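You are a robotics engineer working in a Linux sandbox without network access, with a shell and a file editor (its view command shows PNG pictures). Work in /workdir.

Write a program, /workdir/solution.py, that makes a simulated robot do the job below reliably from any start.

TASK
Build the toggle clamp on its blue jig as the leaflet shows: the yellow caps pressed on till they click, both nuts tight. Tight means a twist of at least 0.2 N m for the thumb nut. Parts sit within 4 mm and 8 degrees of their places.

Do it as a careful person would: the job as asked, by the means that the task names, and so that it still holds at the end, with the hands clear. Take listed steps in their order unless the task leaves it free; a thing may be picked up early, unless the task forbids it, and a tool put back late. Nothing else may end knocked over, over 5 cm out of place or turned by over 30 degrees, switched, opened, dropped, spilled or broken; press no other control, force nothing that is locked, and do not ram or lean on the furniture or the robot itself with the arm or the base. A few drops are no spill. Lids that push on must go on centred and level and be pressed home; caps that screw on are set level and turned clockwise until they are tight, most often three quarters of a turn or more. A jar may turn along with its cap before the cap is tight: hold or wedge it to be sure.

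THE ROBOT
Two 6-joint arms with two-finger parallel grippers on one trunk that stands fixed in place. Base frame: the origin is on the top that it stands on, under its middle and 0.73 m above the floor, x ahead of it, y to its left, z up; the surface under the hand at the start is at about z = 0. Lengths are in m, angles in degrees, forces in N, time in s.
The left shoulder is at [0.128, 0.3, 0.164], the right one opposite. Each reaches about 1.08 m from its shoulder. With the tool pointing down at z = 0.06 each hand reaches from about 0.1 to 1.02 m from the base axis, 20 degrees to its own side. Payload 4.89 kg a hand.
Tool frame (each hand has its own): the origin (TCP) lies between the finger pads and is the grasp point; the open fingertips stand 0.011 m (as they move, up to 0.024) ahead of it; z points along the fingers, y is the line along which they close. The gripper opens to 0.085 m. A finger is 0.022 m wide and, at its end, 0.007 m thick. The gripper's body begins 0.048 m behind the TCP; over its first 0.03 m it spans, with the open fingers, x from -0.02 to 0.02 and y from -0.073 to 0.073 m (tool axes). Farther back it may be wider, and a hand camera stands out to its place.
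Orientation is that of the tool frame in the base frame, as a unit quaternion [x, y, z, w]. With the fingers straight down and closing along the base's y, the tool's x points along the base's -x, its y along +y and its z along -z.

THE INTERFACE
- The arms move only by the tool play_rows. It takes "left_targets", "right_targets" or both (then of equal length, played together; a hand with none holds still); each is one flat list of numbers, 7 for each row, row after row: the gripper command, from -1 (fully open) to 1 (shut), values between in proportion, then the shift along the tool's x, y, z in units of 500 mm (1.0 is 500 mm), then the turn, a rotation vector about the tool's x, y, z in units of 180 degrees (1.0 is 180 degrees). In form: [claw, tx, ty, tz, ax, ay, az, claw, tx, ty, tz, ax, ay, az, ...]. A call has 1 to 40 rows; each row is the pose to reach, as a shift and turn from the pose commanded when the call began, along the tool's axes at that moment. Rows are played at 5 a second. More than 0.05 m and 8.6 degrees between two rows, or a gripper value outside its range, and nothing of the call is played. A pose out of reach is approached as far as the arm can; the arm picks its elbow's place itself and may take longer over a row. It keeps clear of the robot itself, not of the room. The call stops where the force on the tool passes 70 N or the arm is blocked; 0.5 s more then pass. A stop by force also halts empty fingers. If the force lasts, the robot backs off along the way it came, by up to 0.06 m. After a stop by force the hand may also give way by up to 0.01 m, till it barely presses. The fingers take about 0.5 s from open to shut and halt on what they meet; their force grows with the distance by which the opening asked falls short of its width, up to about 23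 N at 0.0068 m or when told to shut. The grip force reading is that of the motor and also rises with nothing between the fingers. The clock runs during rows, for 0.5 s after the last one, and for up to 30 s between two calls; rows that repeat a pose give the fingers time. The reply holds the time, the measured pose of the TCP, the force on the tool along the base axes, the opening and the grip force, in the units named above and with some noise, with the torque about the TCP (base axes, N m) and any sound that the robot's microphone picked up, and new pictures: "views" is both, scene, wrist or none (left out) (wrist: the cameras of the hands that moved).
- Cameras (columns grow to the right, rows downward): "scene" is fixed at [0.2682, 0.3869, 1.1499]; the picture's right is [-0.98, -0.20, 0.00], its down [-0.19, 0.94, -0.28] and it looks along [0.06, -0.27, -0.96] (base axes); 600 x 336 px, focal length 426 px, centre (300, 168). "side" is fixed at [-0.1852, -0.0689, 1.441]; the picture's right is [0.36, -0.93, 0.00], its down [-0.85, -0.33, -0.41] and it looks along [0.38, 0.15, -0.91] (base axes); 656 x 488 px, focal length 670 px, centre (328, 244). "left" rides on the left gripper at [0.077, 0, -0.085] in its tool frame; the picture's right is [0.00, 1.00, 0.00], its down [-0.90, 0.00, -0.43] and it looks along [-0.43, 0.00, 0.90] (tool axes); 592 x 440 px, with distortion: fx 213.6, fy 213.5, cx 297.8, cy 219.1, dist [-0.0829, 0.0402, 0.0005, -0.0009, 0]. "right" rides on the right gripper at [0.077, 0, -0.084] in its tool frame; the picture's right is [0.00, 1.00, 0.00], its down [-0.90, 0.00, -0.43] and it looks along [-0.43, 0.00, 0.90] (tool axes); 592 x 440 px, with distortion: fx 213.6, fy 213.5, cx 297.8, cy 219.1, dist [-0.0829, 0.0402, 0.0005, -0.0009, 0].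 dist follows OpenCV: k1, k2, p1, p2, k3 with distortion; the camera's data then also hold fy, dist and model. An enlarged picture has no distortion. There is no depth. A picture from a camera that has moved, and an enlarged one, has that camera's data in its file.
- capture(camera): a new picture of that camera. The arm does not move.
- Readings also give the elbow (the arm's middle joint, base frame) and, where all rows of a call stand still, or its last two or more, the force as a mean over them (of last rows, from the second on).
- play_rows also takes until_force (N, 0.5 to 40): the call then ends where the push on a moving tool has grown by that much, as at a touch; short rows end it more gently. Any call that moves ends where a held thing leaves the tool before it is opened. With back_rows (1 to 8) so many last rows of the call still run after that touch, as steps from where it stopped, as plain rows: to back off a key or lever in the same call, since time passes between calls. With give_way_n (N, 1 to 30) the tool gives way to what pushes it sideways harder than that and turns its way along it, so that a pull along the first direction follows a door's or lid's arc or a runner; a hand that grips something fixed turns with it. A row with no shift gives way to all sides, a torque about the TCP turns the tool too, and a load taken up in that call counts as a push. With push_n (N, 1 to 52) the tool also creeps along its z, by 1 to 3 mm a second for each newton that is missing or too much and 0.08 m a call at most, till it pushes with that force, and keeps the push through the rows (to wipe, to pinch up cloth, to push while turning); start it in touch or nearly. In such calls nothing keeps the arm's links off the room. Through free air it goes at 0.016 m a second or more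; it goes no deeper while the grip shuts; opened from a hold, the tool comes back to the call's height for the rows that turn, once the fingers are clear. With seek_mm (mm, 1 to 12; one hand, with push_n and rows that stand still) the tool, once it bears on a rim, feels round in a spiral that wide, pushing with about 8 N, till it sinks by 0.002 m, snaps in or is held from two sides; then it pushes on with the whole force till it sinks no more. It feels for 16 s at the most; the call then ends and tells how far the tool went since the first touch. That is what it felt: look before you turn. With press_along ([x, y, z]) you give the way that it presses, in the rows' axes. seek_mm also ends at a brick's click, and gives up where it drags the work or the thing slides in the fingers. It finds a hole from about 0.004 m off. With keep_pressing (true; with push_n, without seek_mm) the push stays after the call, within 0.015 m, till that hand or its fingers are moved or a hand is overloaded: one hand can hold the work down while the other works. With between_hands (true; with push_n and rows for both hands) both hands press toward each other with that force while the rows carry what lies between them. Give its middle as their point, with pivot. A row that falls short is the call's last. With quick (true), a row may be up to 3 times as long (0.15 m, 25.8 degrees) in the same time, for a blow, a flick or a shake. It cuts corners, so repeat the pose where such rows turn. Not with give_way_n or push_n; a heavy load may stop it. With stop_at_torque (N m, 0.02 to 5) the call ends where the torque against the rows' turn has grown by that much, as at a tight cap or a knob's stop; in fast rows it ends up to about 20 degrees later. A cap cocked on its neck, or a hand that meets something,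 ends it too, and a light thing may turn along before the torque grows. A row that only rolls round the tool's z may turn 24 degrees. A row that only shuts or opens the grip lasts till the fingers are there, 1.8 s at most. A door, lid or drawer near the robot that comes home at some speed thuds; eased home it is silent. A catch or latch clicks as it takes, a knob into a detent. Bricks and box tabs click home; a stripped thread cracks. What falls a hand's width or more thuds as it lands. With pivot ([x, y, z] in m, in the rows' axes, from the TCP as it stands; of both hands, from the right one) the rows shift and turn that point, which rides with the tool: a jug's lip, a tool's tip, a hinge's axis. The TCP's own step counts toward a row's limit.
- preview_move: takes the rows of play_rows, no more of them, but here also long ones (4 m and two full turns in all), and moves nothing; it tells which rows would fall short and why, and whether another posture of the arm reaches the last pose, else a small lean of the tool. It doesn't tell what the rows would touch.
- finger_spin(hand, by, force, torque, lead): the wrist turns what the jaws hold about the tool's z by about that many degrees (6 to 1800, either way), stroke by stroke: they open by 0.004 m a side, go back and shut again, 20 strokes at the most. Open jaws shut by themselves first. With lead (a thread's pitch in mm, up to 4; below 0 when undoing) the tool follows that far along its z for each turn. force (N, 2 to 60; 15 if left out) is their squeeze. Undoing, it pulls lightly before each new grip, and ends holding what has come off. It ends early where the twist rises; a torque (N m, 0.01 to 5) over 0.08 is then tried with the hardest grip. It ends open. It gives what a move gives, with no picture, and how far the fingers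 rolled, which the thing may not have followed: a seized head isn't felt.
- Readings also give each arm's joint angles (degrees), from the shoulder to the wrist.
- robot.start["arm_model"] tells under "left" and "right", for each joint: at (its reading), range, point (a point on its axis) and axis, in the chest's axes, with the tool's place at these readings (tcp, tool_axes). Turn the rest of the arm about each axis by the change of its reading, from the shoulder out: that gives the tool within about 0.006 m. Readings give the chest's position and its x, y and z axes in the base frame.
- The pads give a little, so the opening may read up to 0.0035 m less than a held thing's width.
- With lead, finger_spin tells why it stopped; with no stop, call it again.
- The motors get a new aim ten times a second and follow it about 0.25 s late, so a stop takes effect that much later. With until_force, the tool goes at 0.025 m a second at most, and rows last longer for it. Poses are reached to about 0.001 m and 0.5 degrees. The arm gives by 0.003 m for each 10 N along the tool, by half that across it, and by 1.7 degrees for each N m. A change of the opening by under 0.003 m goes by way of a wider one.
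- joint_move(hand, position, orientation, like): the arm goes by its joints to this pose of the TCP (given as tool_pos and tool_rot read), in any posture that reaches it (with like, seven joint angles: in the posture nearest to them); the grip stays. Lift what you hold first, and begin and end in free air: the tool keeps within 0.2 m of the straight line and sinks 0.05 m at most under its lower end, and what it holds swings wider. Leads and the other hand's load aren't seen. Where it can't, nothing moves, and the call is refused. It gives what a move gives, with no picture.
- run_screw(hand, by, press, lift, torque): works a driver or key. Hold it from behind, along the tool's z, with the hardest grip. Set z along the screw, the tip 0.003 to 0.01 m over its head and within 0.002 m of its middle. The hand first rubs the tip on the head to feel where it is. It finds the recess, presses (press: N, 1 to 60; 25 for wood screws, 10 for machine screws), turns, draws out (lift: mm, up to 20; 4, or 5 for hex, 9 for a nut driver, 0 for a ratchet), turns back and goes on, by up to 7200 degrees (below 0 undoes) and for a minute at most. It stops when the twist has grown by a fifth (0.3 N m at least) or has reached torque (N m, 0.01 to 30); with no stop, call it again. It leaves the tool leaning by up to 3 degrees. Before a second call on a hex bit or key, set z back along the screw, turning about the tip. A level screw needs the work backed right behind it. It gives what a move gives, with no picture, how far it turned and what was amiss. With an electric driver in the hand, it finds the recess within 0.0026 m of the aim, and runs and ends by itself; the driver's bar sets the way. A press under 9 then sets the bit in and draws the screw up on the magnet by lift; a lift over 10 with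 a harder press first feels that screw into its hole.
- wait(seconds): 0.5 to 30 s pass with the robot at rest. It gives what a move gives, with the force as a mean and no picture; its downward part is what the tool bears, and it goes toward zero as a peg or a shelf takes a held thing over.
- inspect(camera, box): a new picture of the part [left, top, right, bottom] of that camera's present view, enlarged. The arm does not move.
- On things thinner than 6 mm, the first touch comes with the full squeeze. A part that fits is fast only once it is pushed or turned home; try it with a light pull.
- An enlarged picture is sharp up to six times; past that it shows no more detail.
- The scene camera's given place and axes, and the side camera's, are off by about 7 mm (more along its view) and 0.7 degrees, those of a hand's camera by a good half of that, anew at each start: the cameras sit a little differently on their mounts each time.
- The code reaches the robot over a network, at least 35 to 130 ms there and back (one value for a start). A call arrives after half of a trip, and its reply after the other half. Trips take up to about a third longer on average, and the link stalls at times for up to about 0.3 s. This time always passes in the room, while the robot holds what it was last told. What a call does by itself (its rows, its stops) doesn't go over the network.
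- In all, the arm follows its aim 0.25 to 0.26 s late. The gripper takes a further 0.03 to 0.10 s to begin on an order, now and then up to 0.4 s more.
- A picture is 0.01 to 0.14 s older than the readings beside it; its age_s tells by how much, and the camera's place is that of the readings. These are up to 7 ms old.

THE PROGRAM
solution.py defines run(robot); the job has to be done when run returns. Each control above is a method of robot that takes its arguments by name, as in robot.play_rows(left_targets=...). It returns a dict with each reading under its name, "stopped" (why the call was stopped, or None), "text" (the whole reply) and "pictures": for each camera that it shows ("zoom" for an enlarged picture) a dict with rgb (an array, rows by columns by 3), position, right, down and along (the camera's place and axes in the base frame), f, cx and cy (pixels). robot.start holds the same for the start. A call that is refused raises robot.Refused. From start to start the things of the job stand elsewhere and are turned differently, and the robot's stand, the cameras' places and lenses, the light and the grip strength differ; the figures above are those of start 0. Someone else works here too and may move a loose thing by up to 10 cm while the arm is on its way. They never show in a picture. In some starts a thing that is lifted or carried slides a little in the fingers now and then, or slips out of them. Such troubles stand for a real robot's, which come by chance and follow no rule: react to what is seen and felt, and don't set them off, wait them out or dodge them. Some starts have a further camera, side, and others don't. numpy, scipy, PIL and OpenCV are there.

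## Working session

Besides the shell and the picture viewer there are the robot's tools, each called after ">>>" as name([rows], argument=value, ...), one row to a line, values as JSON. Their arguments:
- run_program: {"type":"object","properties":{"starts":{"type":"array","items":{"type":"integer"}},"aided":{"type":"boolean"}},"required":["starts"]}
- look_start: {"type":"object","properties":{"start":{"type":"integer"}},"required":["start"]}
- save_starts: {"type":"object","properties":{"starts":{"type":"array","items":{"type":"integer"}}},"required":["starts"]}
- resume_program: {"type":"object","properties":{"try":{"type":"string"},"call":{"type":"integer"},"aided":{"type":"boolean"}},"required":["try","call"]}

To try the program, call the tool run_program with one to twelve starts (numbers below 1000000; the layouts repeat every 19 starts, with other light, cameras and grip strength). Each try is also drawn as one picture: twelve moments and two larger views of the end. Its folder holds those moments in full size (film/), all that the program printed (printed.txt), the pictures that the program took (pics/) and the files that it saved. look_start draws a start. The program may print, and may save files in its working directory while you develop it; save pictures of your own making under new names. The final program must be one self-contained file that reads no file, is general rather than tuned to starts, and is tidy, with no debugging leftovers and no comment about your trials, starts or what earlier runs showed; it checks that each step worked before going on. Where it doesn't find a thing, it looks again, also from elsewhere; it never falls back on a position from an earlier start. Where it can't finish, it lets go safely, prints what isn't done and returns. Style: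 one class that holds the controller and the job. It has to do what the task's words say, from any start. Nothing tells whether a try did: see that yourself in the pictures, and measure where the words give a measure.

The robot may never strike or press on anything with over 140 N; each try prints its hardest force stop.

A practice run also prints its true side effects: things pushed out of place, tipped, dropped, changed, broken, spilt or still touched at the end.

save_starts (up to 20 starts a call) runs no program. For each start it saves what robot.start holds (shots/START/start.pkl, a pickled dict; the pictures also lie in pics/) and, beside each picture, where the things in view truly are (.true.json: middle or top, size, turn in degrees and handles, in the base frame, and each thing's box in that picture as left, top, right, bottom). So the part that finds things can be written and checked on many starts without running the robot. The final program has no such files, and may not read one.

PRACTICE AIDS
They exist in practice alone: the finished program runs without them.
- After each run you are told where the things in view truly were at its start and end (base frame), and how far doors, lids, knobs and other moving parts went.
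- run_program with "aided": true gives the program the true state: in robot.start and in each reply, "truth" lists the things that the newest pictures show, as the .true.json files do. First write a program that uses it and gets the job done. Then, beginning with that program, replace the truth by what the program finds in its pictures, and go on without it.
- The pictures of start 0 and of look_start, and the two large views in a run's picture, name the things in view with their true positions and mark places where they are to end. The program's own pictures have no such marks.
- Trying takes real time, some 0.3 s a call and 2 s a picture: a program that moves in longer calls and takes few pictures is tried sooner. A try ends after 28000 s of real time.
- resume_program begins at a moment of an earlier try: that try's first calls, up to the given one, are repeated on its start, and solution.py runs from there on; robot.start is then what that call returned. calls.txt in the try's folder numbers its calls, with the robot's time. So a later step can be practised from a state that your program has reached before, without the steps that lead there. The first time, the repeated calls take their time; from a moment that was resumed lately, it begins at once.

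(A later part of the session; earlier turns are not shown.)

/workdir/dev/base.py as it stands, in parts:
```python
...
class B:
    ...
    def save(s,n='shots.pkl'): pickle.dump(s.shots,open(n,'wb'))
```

>>> run_program(starts=[1])

```text
start 1: the program ran to its end; ended at 90 s after 73 calls; force stops 0; side effects: none; picture: runs/004_start1/film.png
truly, at the start (base frame, m): clamp foot middle [0.179, 0.134, 0.028], turned -60.0 degrees; clamp arm middle [0.321, 0.387, 0.025], turned -128.0 degrees; short link middle [0.303, 0.26, 0.025], turned -148.0 degrees; clamp handle middle [0.533, -0.25, 0.017], turned -95.0 degrees; cover strap middle [0.393, -0.18, 0.018], turned -90.0 degrees; pivot cap middle [0.437, -0.203, 0.016], turned -7.0 degrees; pivot cap middle [0.48, 0.035, 0.016], turned -38.0 degrees; thumb nut middle [0.501, -0.094, 0.018], turned -91.0 degrees; thumb nut middle [0.331, -0.32, 0.009], turned -109.0 degrees; toggle clamp leaflet middle [0.648, 0.398, 0.133], turned -90.0 degrees; clamp jig middle [0.35, 0.07, 0.025], turned -90.0 degrees; toggle clamp kit board middle [0.373, 0.07, 0.006], turned -90.0 degrees
truly, at the end (base frame, m): clamp foot middle [0.179, 0.134, 0.028], turned -60.0 degrees; clamp arm middle [0.321, 0.387, 0.025], turned -128.0 degrees; short link middle [0.303, 0.26, 0.025], turned -148.0 degrees; clamp handle middle [0.533, -0.25, 0.017], turned -95.0 degrees; cover strap middle [0.393, -0.18, 0.018], turned -90.0 degrees; pivot cap middle [0.437, -0.203, 0.016], turned -7.0 degrees; pivot cap middle [0.48, 0.035, 0.016], turned -38.0 degrees; thumb nut middle [0.501, -0.094, 0.018], turned -91.0 degrees; thumb nut middle [0.331, -0.32, 0.009], turned -109.0 degrees; clamp jig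 middle [0.35, 0.07, 0.025], turned -90.0 degrees; toggle clamp kit board middle [0.373, 0.07, 0.006], turned -90.0 degrees; toggle clamp leaflet middle [0.648, 0.398, 0.133], turned -90.0 degrees
6,  0.18, -0.2 ])) [-32.8, -9.1, 0.0, 130.8, 143.0, 77.0, -30.6]
look left (array([-1.25, -0.7 ,  0.15]), array([0.  , 0.04, 0.  ])) [-2.0, -7.0, 0.0, 129.8, 147.7, 89.2, -1.9]
look left (array([ 2.25,  1.7 , -0.65]), array([-0.11,  0.04, -0.02])) [-28.5, -6.0, 0.0, 115.3, 131.4, 78.3, -26.3]
look left (array([-1.15, -2.2 , -1.15]), array([0.  , 0.04, 0.  ])) [-1.6, -4.6, 0.0, 114.9, 135.2, 89.3, -1.5]
look left (array([-0.2 ,  1.81,  0.81]), array([-0.  ,  0.16,  0.16])) [4.4, -25.9, 0.0, 145.6, 119.5, 90.0, -85.5]
look left (array([ 0.39,  0.3 , -0.09]), array([ 0.  , -0.11, -0.11])) [6.0, -25.9, 0.0, 145.9, 120.0, 90.0, 5.9]
look left (array([-0.2 , -0.71,  0.31]), array([ 0.24, -0.08,  0.16])) [7.3, -24.3, 0.0, 145.1, 120.9, 90.2, 97.6]
look left (array([ -8.2 , -62.39,  -0.29]), array([ -0.18,  -0.18, -84.27])) [-10.4, -30.6, 0.0, 147.8, 117.2, 89.8, 175.4]
look left (array([ -3.61, -56.8 ,  -0.19]), array([  -0.  ,   -0.35, -173.81])) [-10.6, -30.7, 0.0, 147.9, 117.2, 89.8, 175.6]
look left (array([-0.8 , -0.21,  0.31]), array([ 0.08,  0.08, -0.16])) [-22.2, -31.9, 0.0, 148.2, 116.2, 90.0, 67.7]
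look right (array([-0.4 , -1.4 ,  2.71]), array([-0.08, -0.08, -0.16])) [17.3, -3.0, 0.0, 130.2, 127.3, 90.1, 107.4]
look right (array([-0.21,  1.  , -2.39]), array([0.11, 0.  , 0.23])) [17.0, -3.3, 0.0, 131.5, 128.3, 89.9, 16.8]
look right (array([ 0.4 ,  0.2 , -0.09]), array([-0.32,  0.  , -0.16])) [16.2, -3.2, 0.0, 130.9, 127.6, 90.2, -73.7]
look right (array([ 1.6 , -0.81, -0.59]), array([ 0.24,  0.24, -0.08])) [3.5, 9.6, 0.0, 117.3, 126.7, 89.8, -86.4]
look right (array([-1.91,  2.2 , -0.09]), array([-0.11, -0.11,  0.34])) [4.7, 8.8, 0.0, 118.1, 127.0, 90.1, 4.3]
look right (array([ 0.2 , -1.09,  0.11]), array([ 0.08, -0.24, -0.08])) [4.7, 9.6, 0.0, 117.2, 127.0, 89.9, 94.7]
look right (array([-0.52, -0.4 , -0.02]), array([0.23, 0.11, 0.  ])) [11.6, 4.6, 0.0, 128.5, 133.1, 89.7, 11.6]
look right (array([1.38, 2.1 , 1.28]), array([ 0.  ,  0.23, -0.11])) [22.1, 18.7, 0.0, 110.1, 128.6, 89.9, 22.3]
look right (array([-0.7 , -0.92, -1.62]), array([-0.24,  0.24, -0.08])) [23.1, 18.4, 0.0, 111.1, 129.2, 90.2, -66.8]
look right (array([-0.5 , -0.29,  0.13]), array([ 0.08, -0.41,  0.16])) [44.6, 13.2, 0.0, 107.0, 120.7, 90.2, -45.6]
look right (array([ 0.11, -0.4 ,  0.03]), array([-0.11,  0.23,  0.11])) [47.0, 14.2, 0.0, 105.6, 119.7, 89.9, 46.9]
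look right (array([-0.5 , -0.21, -0.67]), array([-0.32, -0.  , -0.32])) [47.1, 17.3, 0.0, 101.6, 118.7, 90.2, 137.4]
```

```bash
cd /workdir; cat > dev/msh.py <<'E'
import sys,pickle
from PIL import Image, ImageDraw
# usage: msh.py pkl out ncols idx,idx.. [rot]
S=pickle.load(open(sys.argv[1],'rb')); n=int(sys.argv[3])
sel=sys.argv[4].split(',')
idx=[]
for a in sel:
    if a.isdigit(): idx.append(int(a))
    elif '-' in a and a[0].isdigit(): i,j=a.split('-'); idx+=list(range(int(i),min(int(j)+1,len(S))))
    else: idx+=[i for i,s in enumerate(S) if s['tag']==a]
ims=[]
for i in idx:
    im=Image.fromarray(S[i]['pic']['rgb'])
    if len(sys.argv)>5: im=im.rotate(180)
    ImageDraw.Draw(im).text((3,3),f"{i} {S[i]['tag']}",fill=(255,0,0)); ims.append(im)
w=max(i.width for i in ims); h=max(i.height for i in ims)
W=Image.new('RGB',(w*n,h*((len(ims)+n-1)//n)))
for i,im in enumerate(ims): W.paste(im,((i%n)*w,(i//n)*h))
W.save(sys.argv[2])
E
python3 dev/msh.py runs/004_start1/shots.pkl tmp/a.png 3 2,1,5,4,8,7,11,10 r;  python3 dev/msh.py runs/004_start1/shots.pkl tmp/b.png 3 link,strap,handle; python3 dev/msh.py runs/004_start1/shots.pkl tmp/c.png 3 arm,cap,nut,jig
```

```text
(no output)
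```

View /workdir/tmp/a.png

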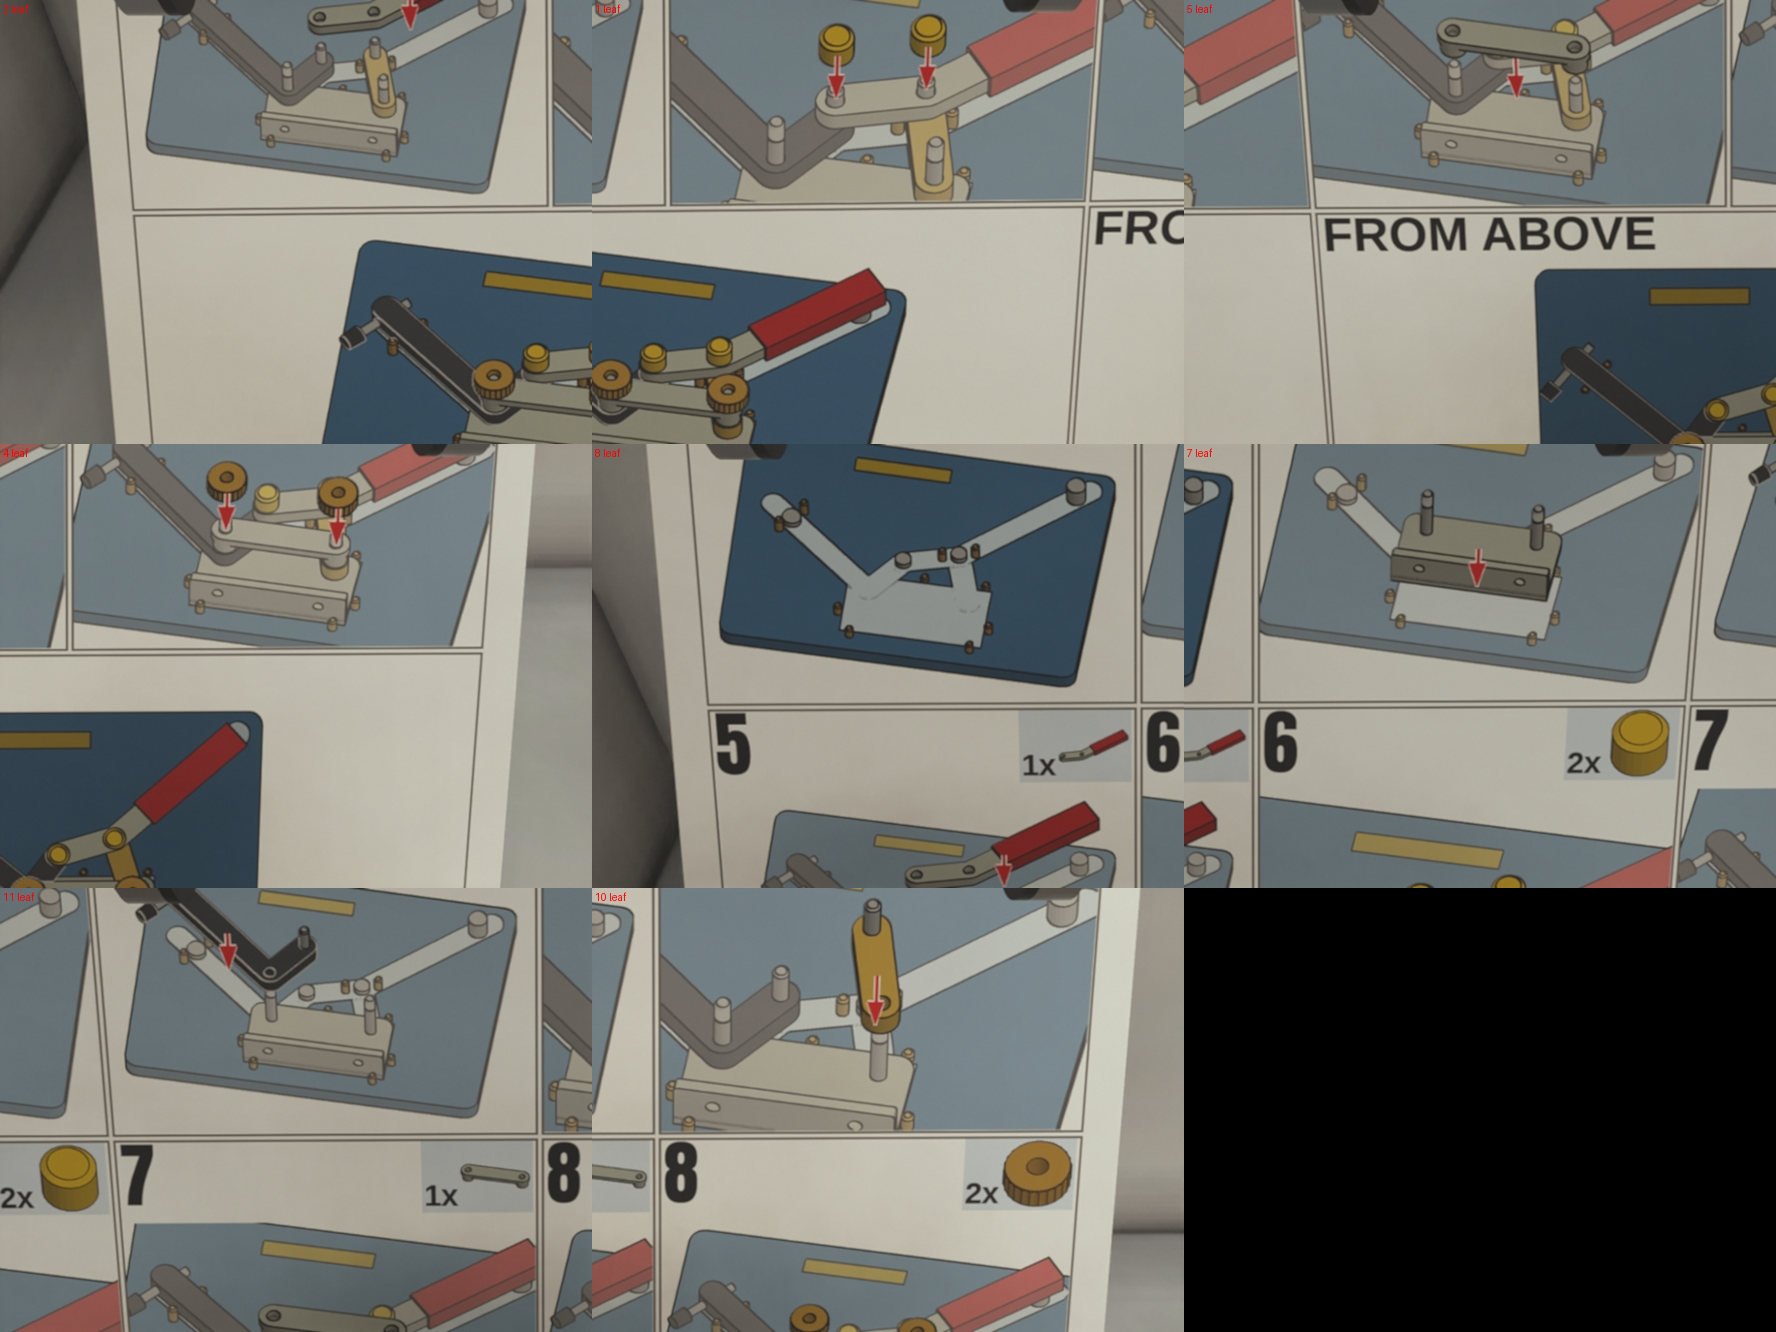

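View /workdir/tmp/b.png

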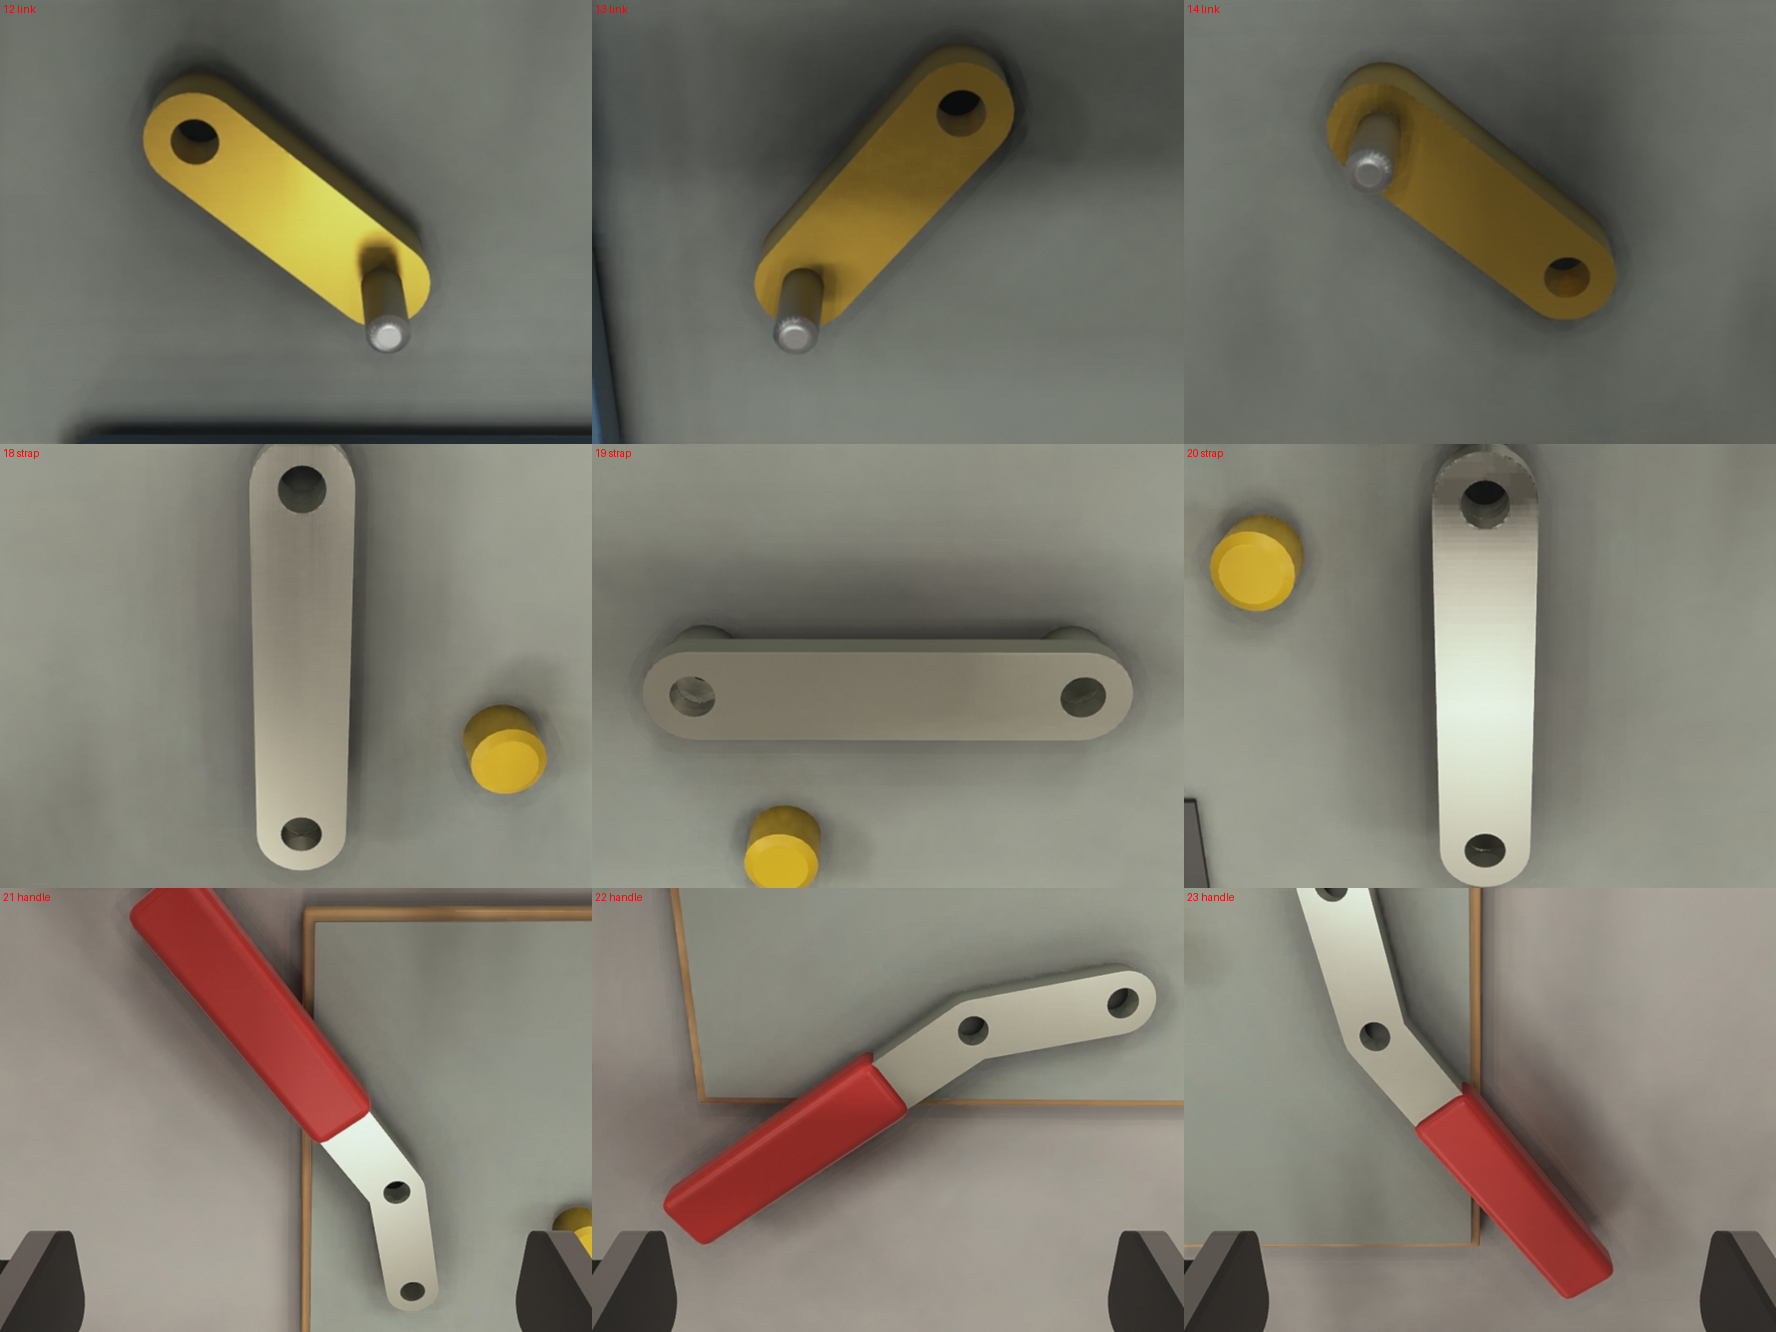

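View /workdir/tmp/c.png

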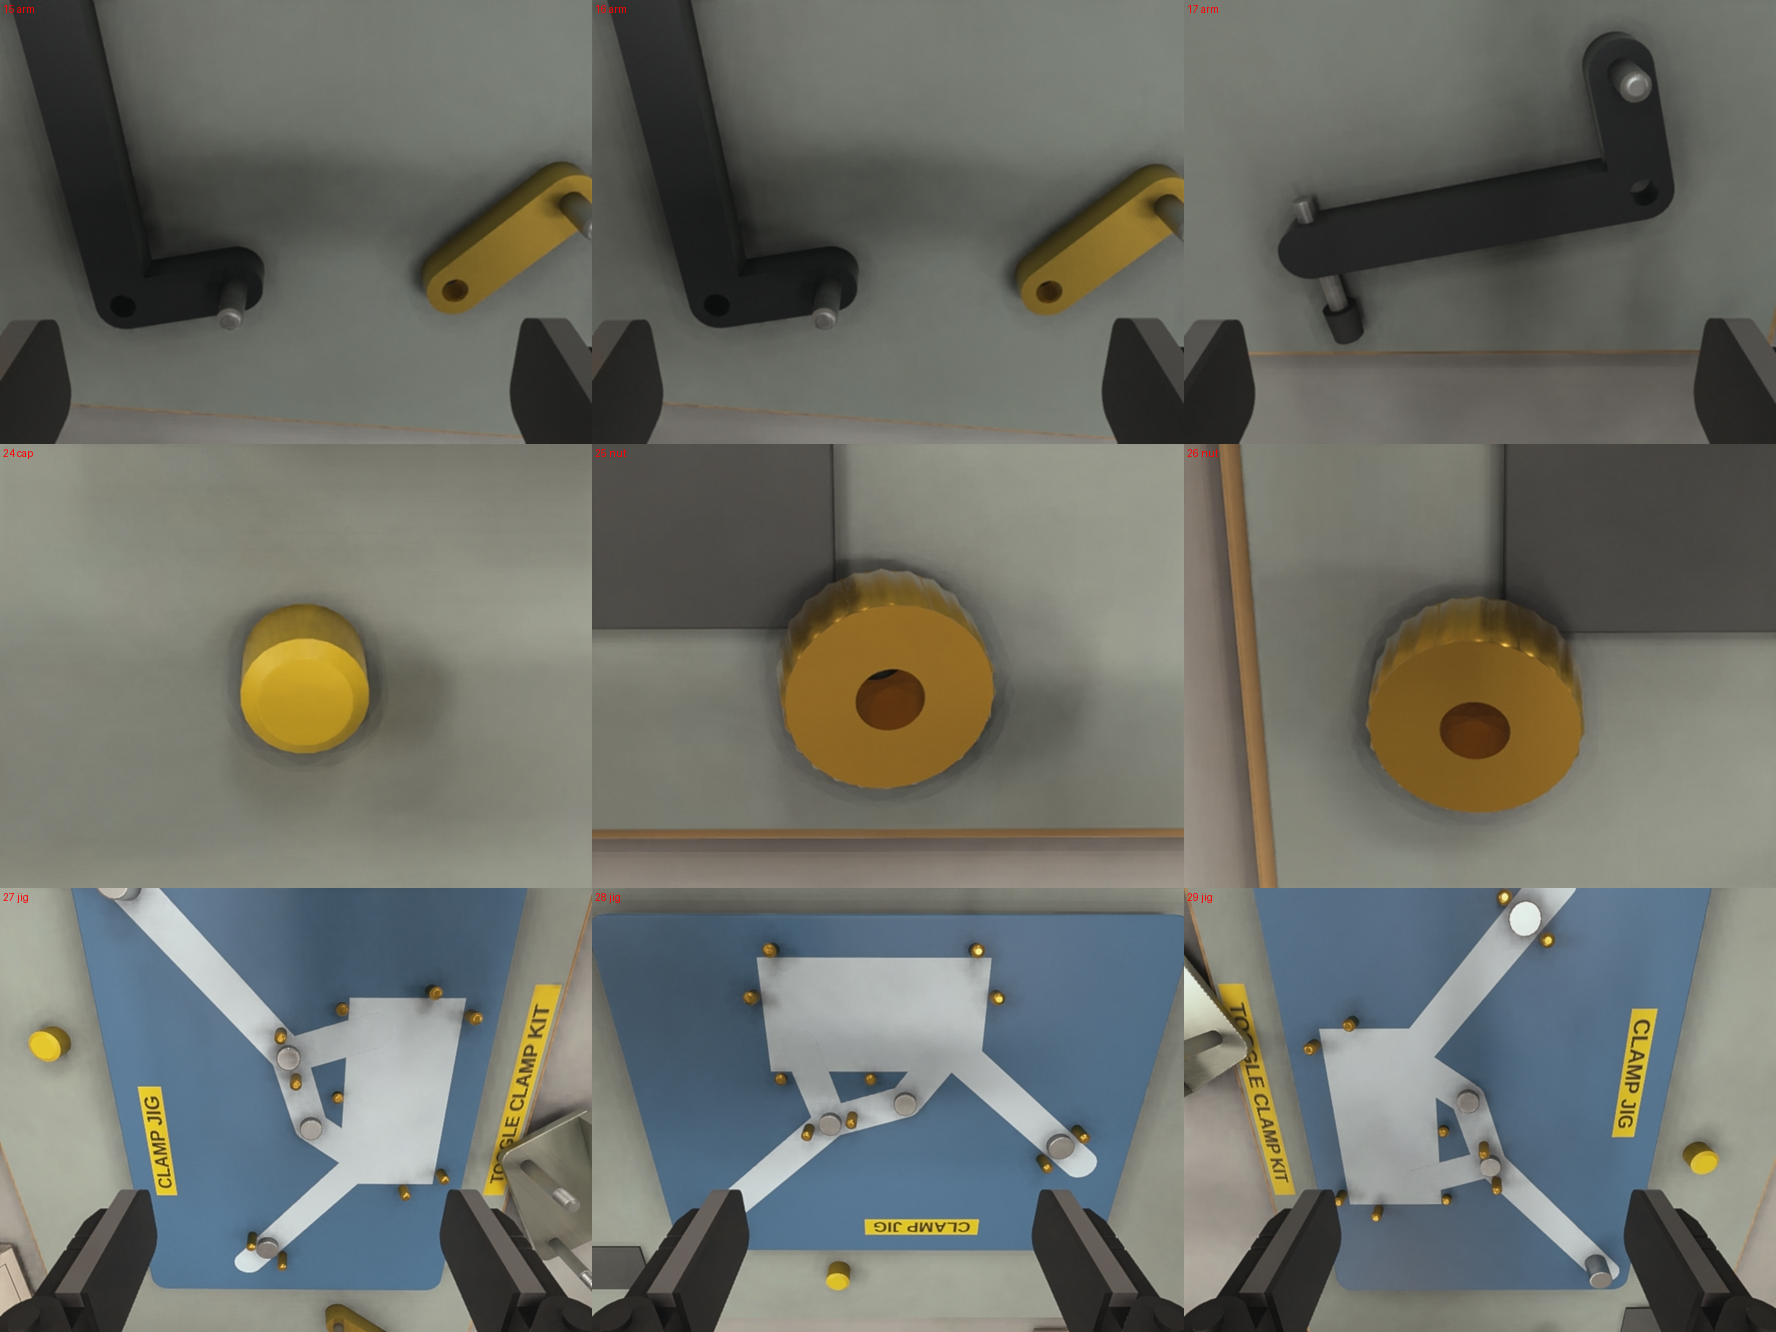

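```bash
cd /workdir
cat > dev/base.py <<'E'
import numpy as np, pickle, time
from scipy.spatial.transform import Rotation as Rot
DOWN = Rot.from_quat([0,1,0,0]).as_matrix()
def Rz(a): return Rot.from_euler('z',a,degrees=True).as_matrix()
def Ry(a): return Rot.from_euler('y',a,degrees=True).as_matrix()
def Rx(a): return Rot.from_euler('x',a,degrees=True).as_matrix()
CAM=np.array([0.077,0,-0.085])
SIDE={'right':1,'left':-1}
def ik(h,p,R):
    s=SIDE[h]; base=np.array([0.06,-0.42*s]); z=R[:,2]; W=p-0.242*z
    d=W[:2]-base; rho=np.hypot(*d); r=np.sqrt(max(rho**2-0.134**2,1e-6)); phi=np.arctan2(d[1],d[0])-s*np.arcsin(min(1,0.134/rho))
    e=np.array([np.cos(phi),np.sin(phi),0]); a=np.array([-e[1],e[0],0]); u=np.cross(z,a); u/=np.linalg.norm(u)
    kr,kz=r-0.1*u@e,W[2]-0.1*u[2]-0.164
    c=(kr**2+kz**2-0.425**2-0.392**2)/(2*0.425*0.392); el=np.arccos(np.clip(c,-1,1))
    sh=np.arctan2(kr,kz)-np.arctan2(0.392*np.sin(el),0.425+0.392*np.cos(el))
    roll=np.arctan2(np.cross(-u,R[:,0])@z,-u@R[:,0])
    return np.degrees([phi,sh,el,roll])
class B:
    def __init__(s,robot):
        s.r=robot; s.last=robot.start; s.grip={'left':-1,'right':-1}; s.shots=[]
    def pose(s,h):
        return np.array(s.last[h+'_tool_pos']), Rot.from_quat(s.last[h+'_tool_rot']).as_matrix()
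    def call(s,name,**k):
        r=getattr(s.r,name)(**k)
        if 'left_tool_pos' in r: s.last=r
        if r.get('stopped'): print('STOPPED',name,r['stopped'])
        return r
    def path(s,h,p0,R0,p,R,step=0.04,astep=7):
        q0,q1=ik(h,p0,R0),ik(h,p,R)
        dy=(q1[0]-q0[0])-(q1[3]-q0[3])
        rest=Rot.from_matrix(R0.T@Rz(-dy)@R).as_rotvec()
        n=int(max(1,np.ceil(np.linalg.norm(p-p0)/step),np.ceil((abs(dy)+np.degrees(np.linalg.norm(rest)))/astep)))
        return [(p0+(p-p0)*t,Rz(dy*t)@R0@Rot.from_rotvec(rest*t).as_matrix()) for t in np.arange(1,n+1)/n]
    def rows(s,h,p0,R0,P):
        rows=[]
        for p,R in P: rows+=[s.grip[h],*(R0.T@(p-p0)/0.5),*(Rot.from_matrix(R0.T@R).as_rotvec(degrees=True)/180)]
        return [float(x) for x in rows]
    def move(s,h,p,R,hold=1,step=0.04,**k):
        p=np.array(p,float); p0,R0=s.pose(h); P=s.path(h,p0,R0,p,R,step); P+=[P[-1]]*hold
        for i in range(0,len(P),22):
            r=s.call('play_rows',**{h+'_targets':s.rows(h,p0,R0,P[i:i+22])},**k)
            p0,R0=P[i:i+22][-1]
            if r.get('stopped'): break
        return r
    def err(s,h,p,R):
        p0,R0=s.pose(h)
        return np.round((p0-p)*1000,2), np.round(Rot.from_matrix(R0@R.T).as_rotvec(degrees=True),2)
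    def look(s,h,target,dist,R):
        along=R@np.array([-0.4305,0,0.9026])
        p=np.array(target)-along*dist-R@CAM
        r=s.move(h,p,R,hold=2)
        e=s.err(h,p,R)
        if np.abs(e[0]).max()>4: print('look',h,p.round(3),e,s.last[h+'_joint angles'],ik(h,p,R).round(1),r['text'][-300:])
    def shot(s,h,tag,zoom=None,c=(298,219)):
        if zoom is None:
            r=s.call('capture',camera=h); pic=r['pictures'][h]
        else:
            w,hh=592/zoom/2,440/zoom/2
            r=s.call('inspect',camera=h,box=[c[0]-w,c[1]-hh,c[0]+w,c[1]+hh]); pic=r['pictures']['zoom']
        s.shots.append(dict(tag=tag,hand=h,pic=pic,pose=s.pose(h) if h in SIDE else None,truth=r.get('truth'),last={k:v for k,v in s.last.items() if k not in('pictures','text')}))
        return r
    def orbit(s,h,tag,t,d,z,views):
        for yaw,tl in views:
            s.look(h,t,d,Rz(yaw)@Ry(tl)@DOWN)
            s.shot(h,tag,z)
    def save(s,n='shots.pkl'): pickle.dump(s.shots,open(n,'wb'))
E
cat dev/base.py > solution.py; cat >> solution.py <<'E'
def run(robot):
    b=B(robot)
    b.move('left',[0.40,0.50,0.52],DOWN)
    h='right'
    b.orbit(h,'jig',[0.335,-0.03,0.025],0.22,2.2,[(0,25),(0,0),(0,-20),(90,0),(150,0),(90,20),(-90,20),(-90,0)])
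    b.orbit(h,'jigz',[0.345,-0.04,0.03],0.19,4.5,[(0,-30),(0,25)])
    b.orbit(h,'jigz',[0.385,0.06,0.03],0.19,6,[(0,-30),(0,25)])
    b.orbit(h,'jigz',[0.42,-0.15,0.03],0.19,6,[(0,-30),(0,25)])
    b.orbit(h,'cap',[0.493,-0.107,0.016],0.19,6,[(0,-35),(0,25),(-90,0)])
    b.move(h,[0.35,0.1,0.2],DOWN)
    b.orbit(h,'foot',[0.306,0.233,0.025],0.2,3.2,[(63,25),(63,0),(63,-30),(153,0),(153,-25),(-27,0),(-27,-25),(-100,0)])
    b.orbit(h,'arm',[0.443,0.284,0.02],0.22,3,[(0,25),(0,-25),(70,0),(70,-25),(-60,0)])
    b.move(h,[0.35,0.0,0.25],DOWN)
    b.look(h,[0.0,0.0,0.05],0.40,Rz(170)@Ry(-25)@DOWN); b.shot(h,'pole'); b.shot(h,'pole',2.5)
    b.move(h,[0.35,-0.1,0.25],DOWN)
    b.move('left',[0.40,0.25,0.22],DOWN)
    b.look(h,[0.40,0.25,0.28],0.35,Rz(90)@Ry(-60)@DOWN); b.shot(h,'grip',2)
    b.move('left',[0.40,0.25,0.22],Rz(-90)@DOWN);  b.shot(h,'grip',2)
    b.shot(h,'grip',5,(298,190))
    b.grip['left']=-1+2*(85-20)/85; b.move('left',[0.40,0.25,0.22],Rz(-90)@DOWN,hold=4);  b.shot(h,'grip',5,(298,190)); print(b.last['left_gripper_width'])
    b.move('left',[0.40,0.25,0.22],DOWN);  b.shot(h,'grip',5,(298,190)); b.shot('left','grip',2,(298,290))
    b.save()
E
```

```text
(no output)
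```

>>> run_program(starts=[4])

```text
start 4: the program ran to its end; ended at 141 s after 83 calls; force stops 0; side effects: none; picture: runs/005_start4/film.png
truly, at the start (base frame, m): clamp foot middle [0.306, 0.233, 0.032], turned 63.0 degrees; clamp arm middle [0.443, 0.284, 0.025], turned -121.0 degrees; short link middle [0.182, 0.235, 0.015], turned -47.0 degrees; clamp handle middle [0.572, -0.322, 0.012], turned -155.0 degrees; cover strap middle [0.172, -0.168, 0.008], turned 57.0 degrees; pivot cap middle [0.493, -0.107, 0.016], turned 8.0 degrees; pivot cap middle [0.157, -0.002, 0.006], turned 16.0 degrees; thumb nut middle [0.177, -0.059, 0.007], turned 17.0 degrees; thumb nut middle [0.224, -0.282, 0.017], turned 101.0 degrees; toggle clamp leaflet middle [0.645, 0.31, 0.133], turned -90.0 degrees; clamp jig middle [0.35, -0.03, 0.025], turned -90.0 degrees; toggle clamp kit board middle [0.373, -0.03, 0.006], turned -90.0 degrees
truly, at the end (base frame, m): clamp foot middle [0.306, 0.233, 0.032], turned 63.0 degrees; clamp arm middle [0.443, 0.284, 0.025], turned -121.0 degrees; short link middle [0.182, 0.235, 0.015], turned -47.0 degrees; clamp handle middle [0.572, -0.322, 0.012], turned -155.0 degrees; cover strap middle [0.172, -0.168, 0.008], turned 57.0 degrees; pivot cap middle [0.493, -0.107, 0.016], turned 8.0 degrees; pivot cap middle [0.157, -0.002, 0.006], turned 16.0 degrees; thumb nut middle [0.177, -0.059, 0.007], turned 17.0 degrees; thumb nut middle [0.224, -0.282, 0.017], turned 101.0 degrees; toggle clamp leaflet middle [0.645, 0.31, 0.133], turned -90.0 degrees; clamp jig middle [0.35, -0.03, 0.025], turned -90.0 degrees; toggle clamp kit board middle [0.373, -0.03, 0.006], turned -90.0 degrees
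STOPPED play_rows stopped in row 11 (left hand): the arm was blocked (forearm on something outside); the commanded pose is now the measured one
look right [0.263 0.255 0.108] (array([ 30.02, -14.97,  10.78]), array([ 9.43, 18.61, -0.08])) [61.0, 33.1, 0.0, 81.0, 114.2, 94.1, 88.1] [70.6 38.1 76.8 98.4] he arm would meet the other arm; short by 0.003 m and 2.0 degrees)
right joints allow a turn about the tool's z of: [80.0, -10.0]
chest position: [0.0001, -0.0001, 0.164]
chest axes: [[1.0, 0.0, 0.0], [0.0, 1.0, 0.0], [0.0, 0.0, 1.0]]
hardest press of base, trunk or arm so far: 147 N
stops so far: 1
0.0203
```

View /workdir/runs/005_start4/film.png

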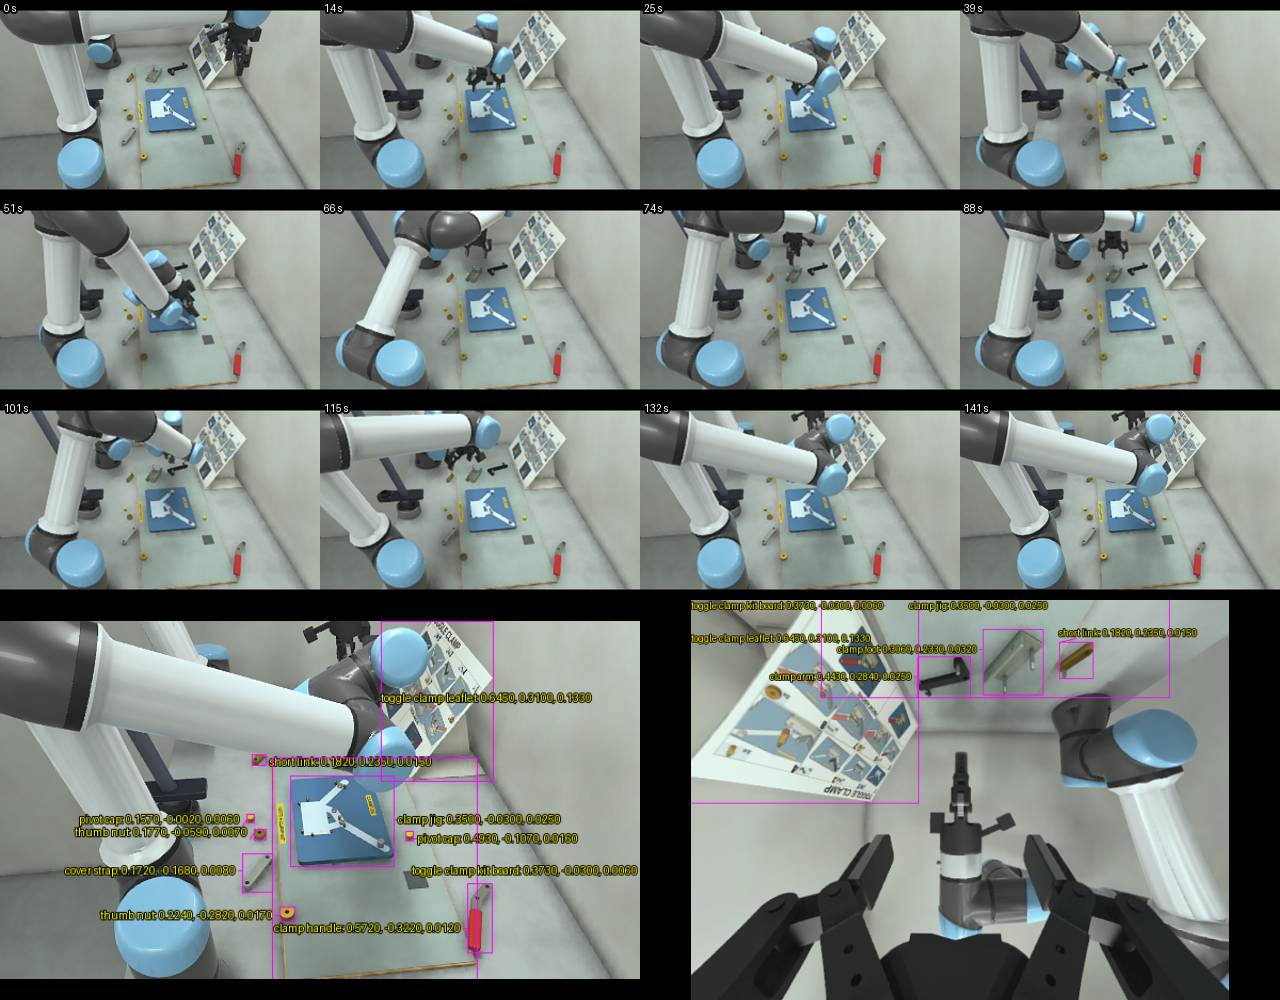

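```bash
cd /workdir; python3 dev/msh.py runs/005_start4/shots.pkl tmp/a.png 3 pole,grip; head -3 runs/005_start4/calls.txt; python3 - <<'E'
import pickle
S=pickle.load(open('runs/005_start4/shots.pkl','rb'))
print({k:v for k,v in S[0]['last'].items() if 'left' in k})
for s in range(20):
    d=pickle.load(open(f'shots/{s}/start.pkl','rb'))
    print(s,d['pictures']['side']['position'],d['left_joint angles'],d['right_joint angles'])
E
```

```text
1 3.4 s play_rows
2 6.0 s play_rows
3 6.1 s inspect
{'left_tool_pos': [0.4172, 0.4529, 0.4889], 'left_tool_rot': [0.007, 1.0, -0.004, 0.005], 'left_contact_force': [0.5, 0.5, 0.1], 'left_mean force': [-0.16, 0.12, -0.03], 'left_ft_torque': [0.01, 0.01, -0.01], 'left_gripper_width': 0.0852, 'left_finger_force': 0.1, 'left_joint angles': [-27.7, -17.4, 0.0, 83.2, 66.1, 89.4, -28.4], 'left_elbow': [-0.0488, 0.355, 0.5672]}
0 [-0.1852 -0.0689  1.441 ] [-29.3, -9.4, 0.0, 109.9, 100.6, 90.0, -29.3] [22.3, 13.5, 0.0, 77.4, 91.0, 90.0, 22.3]
1 [ 0.3117 -0.8628  0.4256] [2.3, -7.2, 0.0, 96.3, 89.1, 90.0, 2.3] [-2.3, 13.0, 0.0, 89.6, 102.6, 90.0, -2.3]
2 [-0.3371 -0.5433  0.8011] [15.4, 6.0, 0.0, 87.7, 93.7, 90.0, 15.4] [-0.6, 2.4, 0.0, 97.7, 100.1, 90.0, -0.6]
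3 [-0.0403 -0.9063  1.579 ] [0.9, 7.5, 0.0, 92.0, 99.5, 90.0, 0.9] [-2.6, 1.6, 0.0, 93.5, 95.1, 90.0, -2.6]
4 [-0.1252  0.0197  1.1371] [2.9, 1.9, 0.0, 97.4, 99.3, 90.0, 2.9] [9.6, -0.1, 0.0, 91.4, 91.3, 90.0, 9.6]
5 [-0.189   0.078   1.5119] [10.0, 11.4, 0.0, 91.0, 102.4, 90.0, 10.1] [-8.8, 9.7, 0.0, 83.1, 92.9, 90.1, -8.8]
6 [ 0.0376 -0.0627  1.1833] [9.9, 0.2, 0.0, 87.9, 88.1, 90.0, 9.9] [3.3, -6.3, 0.0, 97.4, 91.1, 90.0, 3.3]
7 [-0.0388 -0.0126  1.135 ] [-2.6, 9.1, 0.0, 83.4, 92.5, 90.0, -2.6] [4.3, 14.9, 0.0, 81.3, 96.2, 90.0, 4.3]
8 [-0.0146 -0.1162  1.1024] [-6.5, 4.3, 0.0, 84.3, 88.6, 90.0, -6.5] [14.5, 5.1, 0.0, 89.1, 94.2, 90.0, 14.5]
9 [-0.0634  0.0293  1.0891] [-1.7, 6.6, 0.0, 94.6, 101.2, 90.0, -1.7] [1.3, 18.7, 0.0, 82.0, 100.7, 90.0, 1.3]
10 [-0.7434 -1.0387  1.2639] [17.0, 7.8, 0.0, 86.7, 94.6, 90.0, 17.0] [-19.8, 9.8, 0.0, 92.1, 102.0, 90.0, -19.8]
11 [-0.1003 -0.089   1.1204] [18.8, 9.8, 0.0, 84.2, 94.0, 90.0, 18.9] [-15.3, 13.6, 0.0, 84.2, 97.9, 90.0, -15.2]
12 [-0.0043  0.195   1.2058] [41.9, 8.8, 0.0, 80.4, 89.3, 90.0, 42.0] [-75.0, -14.3, 0.0, 100.6, 86.3, 90.0, -75.0]
13 [ 0.0343 -0.1264  1.1285] [-18.0, 6.5, 0.0, 89.6, 96.1, 90.0, -18.0] [24.5, 2.1, 0.0, 87.0, 89.2, 90.0, 24.5]
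14 [-0.3985 -0.8676  1.5411] [17.0, 8.7, 0.0, 92.3, 100.9, 90.0, 17.1] [-7.4, 9.5, 0.0, 83.5, 93.1, 90.2, -7.4]
15 [ 0.0736 -0.9046  1.1059] [19.5, 16.6, 0.0, 77.0, 93.6, 90.0, 19.6] [-0.6, -10.0, 0.0, 100.8, 90.9, 89.9, -0.6]
16 [0.0373 0.1439 1.1578] [5.8, 9.3, 0.0, 92.4, 101.8, 90.0, 5.8] [1.1, 3.9, 0.0, 91.2, 95.1, 90.0, 1.1]
17 [ 0.4529 -0.9682  0.4336] [24.3, 15.9, 0.0, 76.3, 92.2, 90.0, 24.3] [-20.2, 2.5, 0.0, 96.5, 99.0, 90.0, -20.2]
18 [ 0.6256 -0.9221  1.161 ] [24.6, 16.3, 0.0, 76.5, 92.8, 90.0, 24.7] [-30.1, -12.7, 0.0, 110.2, 97.7, 90.1, -30.1]
19 [-0.078  -0.0615  1.1037] [-24.7, 2.5, 0.0, 87.7, 90.2, 90.0, -24.7] [26.3, 18.2, 0.0, 72.3, 90.5, 90.0, 26.3]
```

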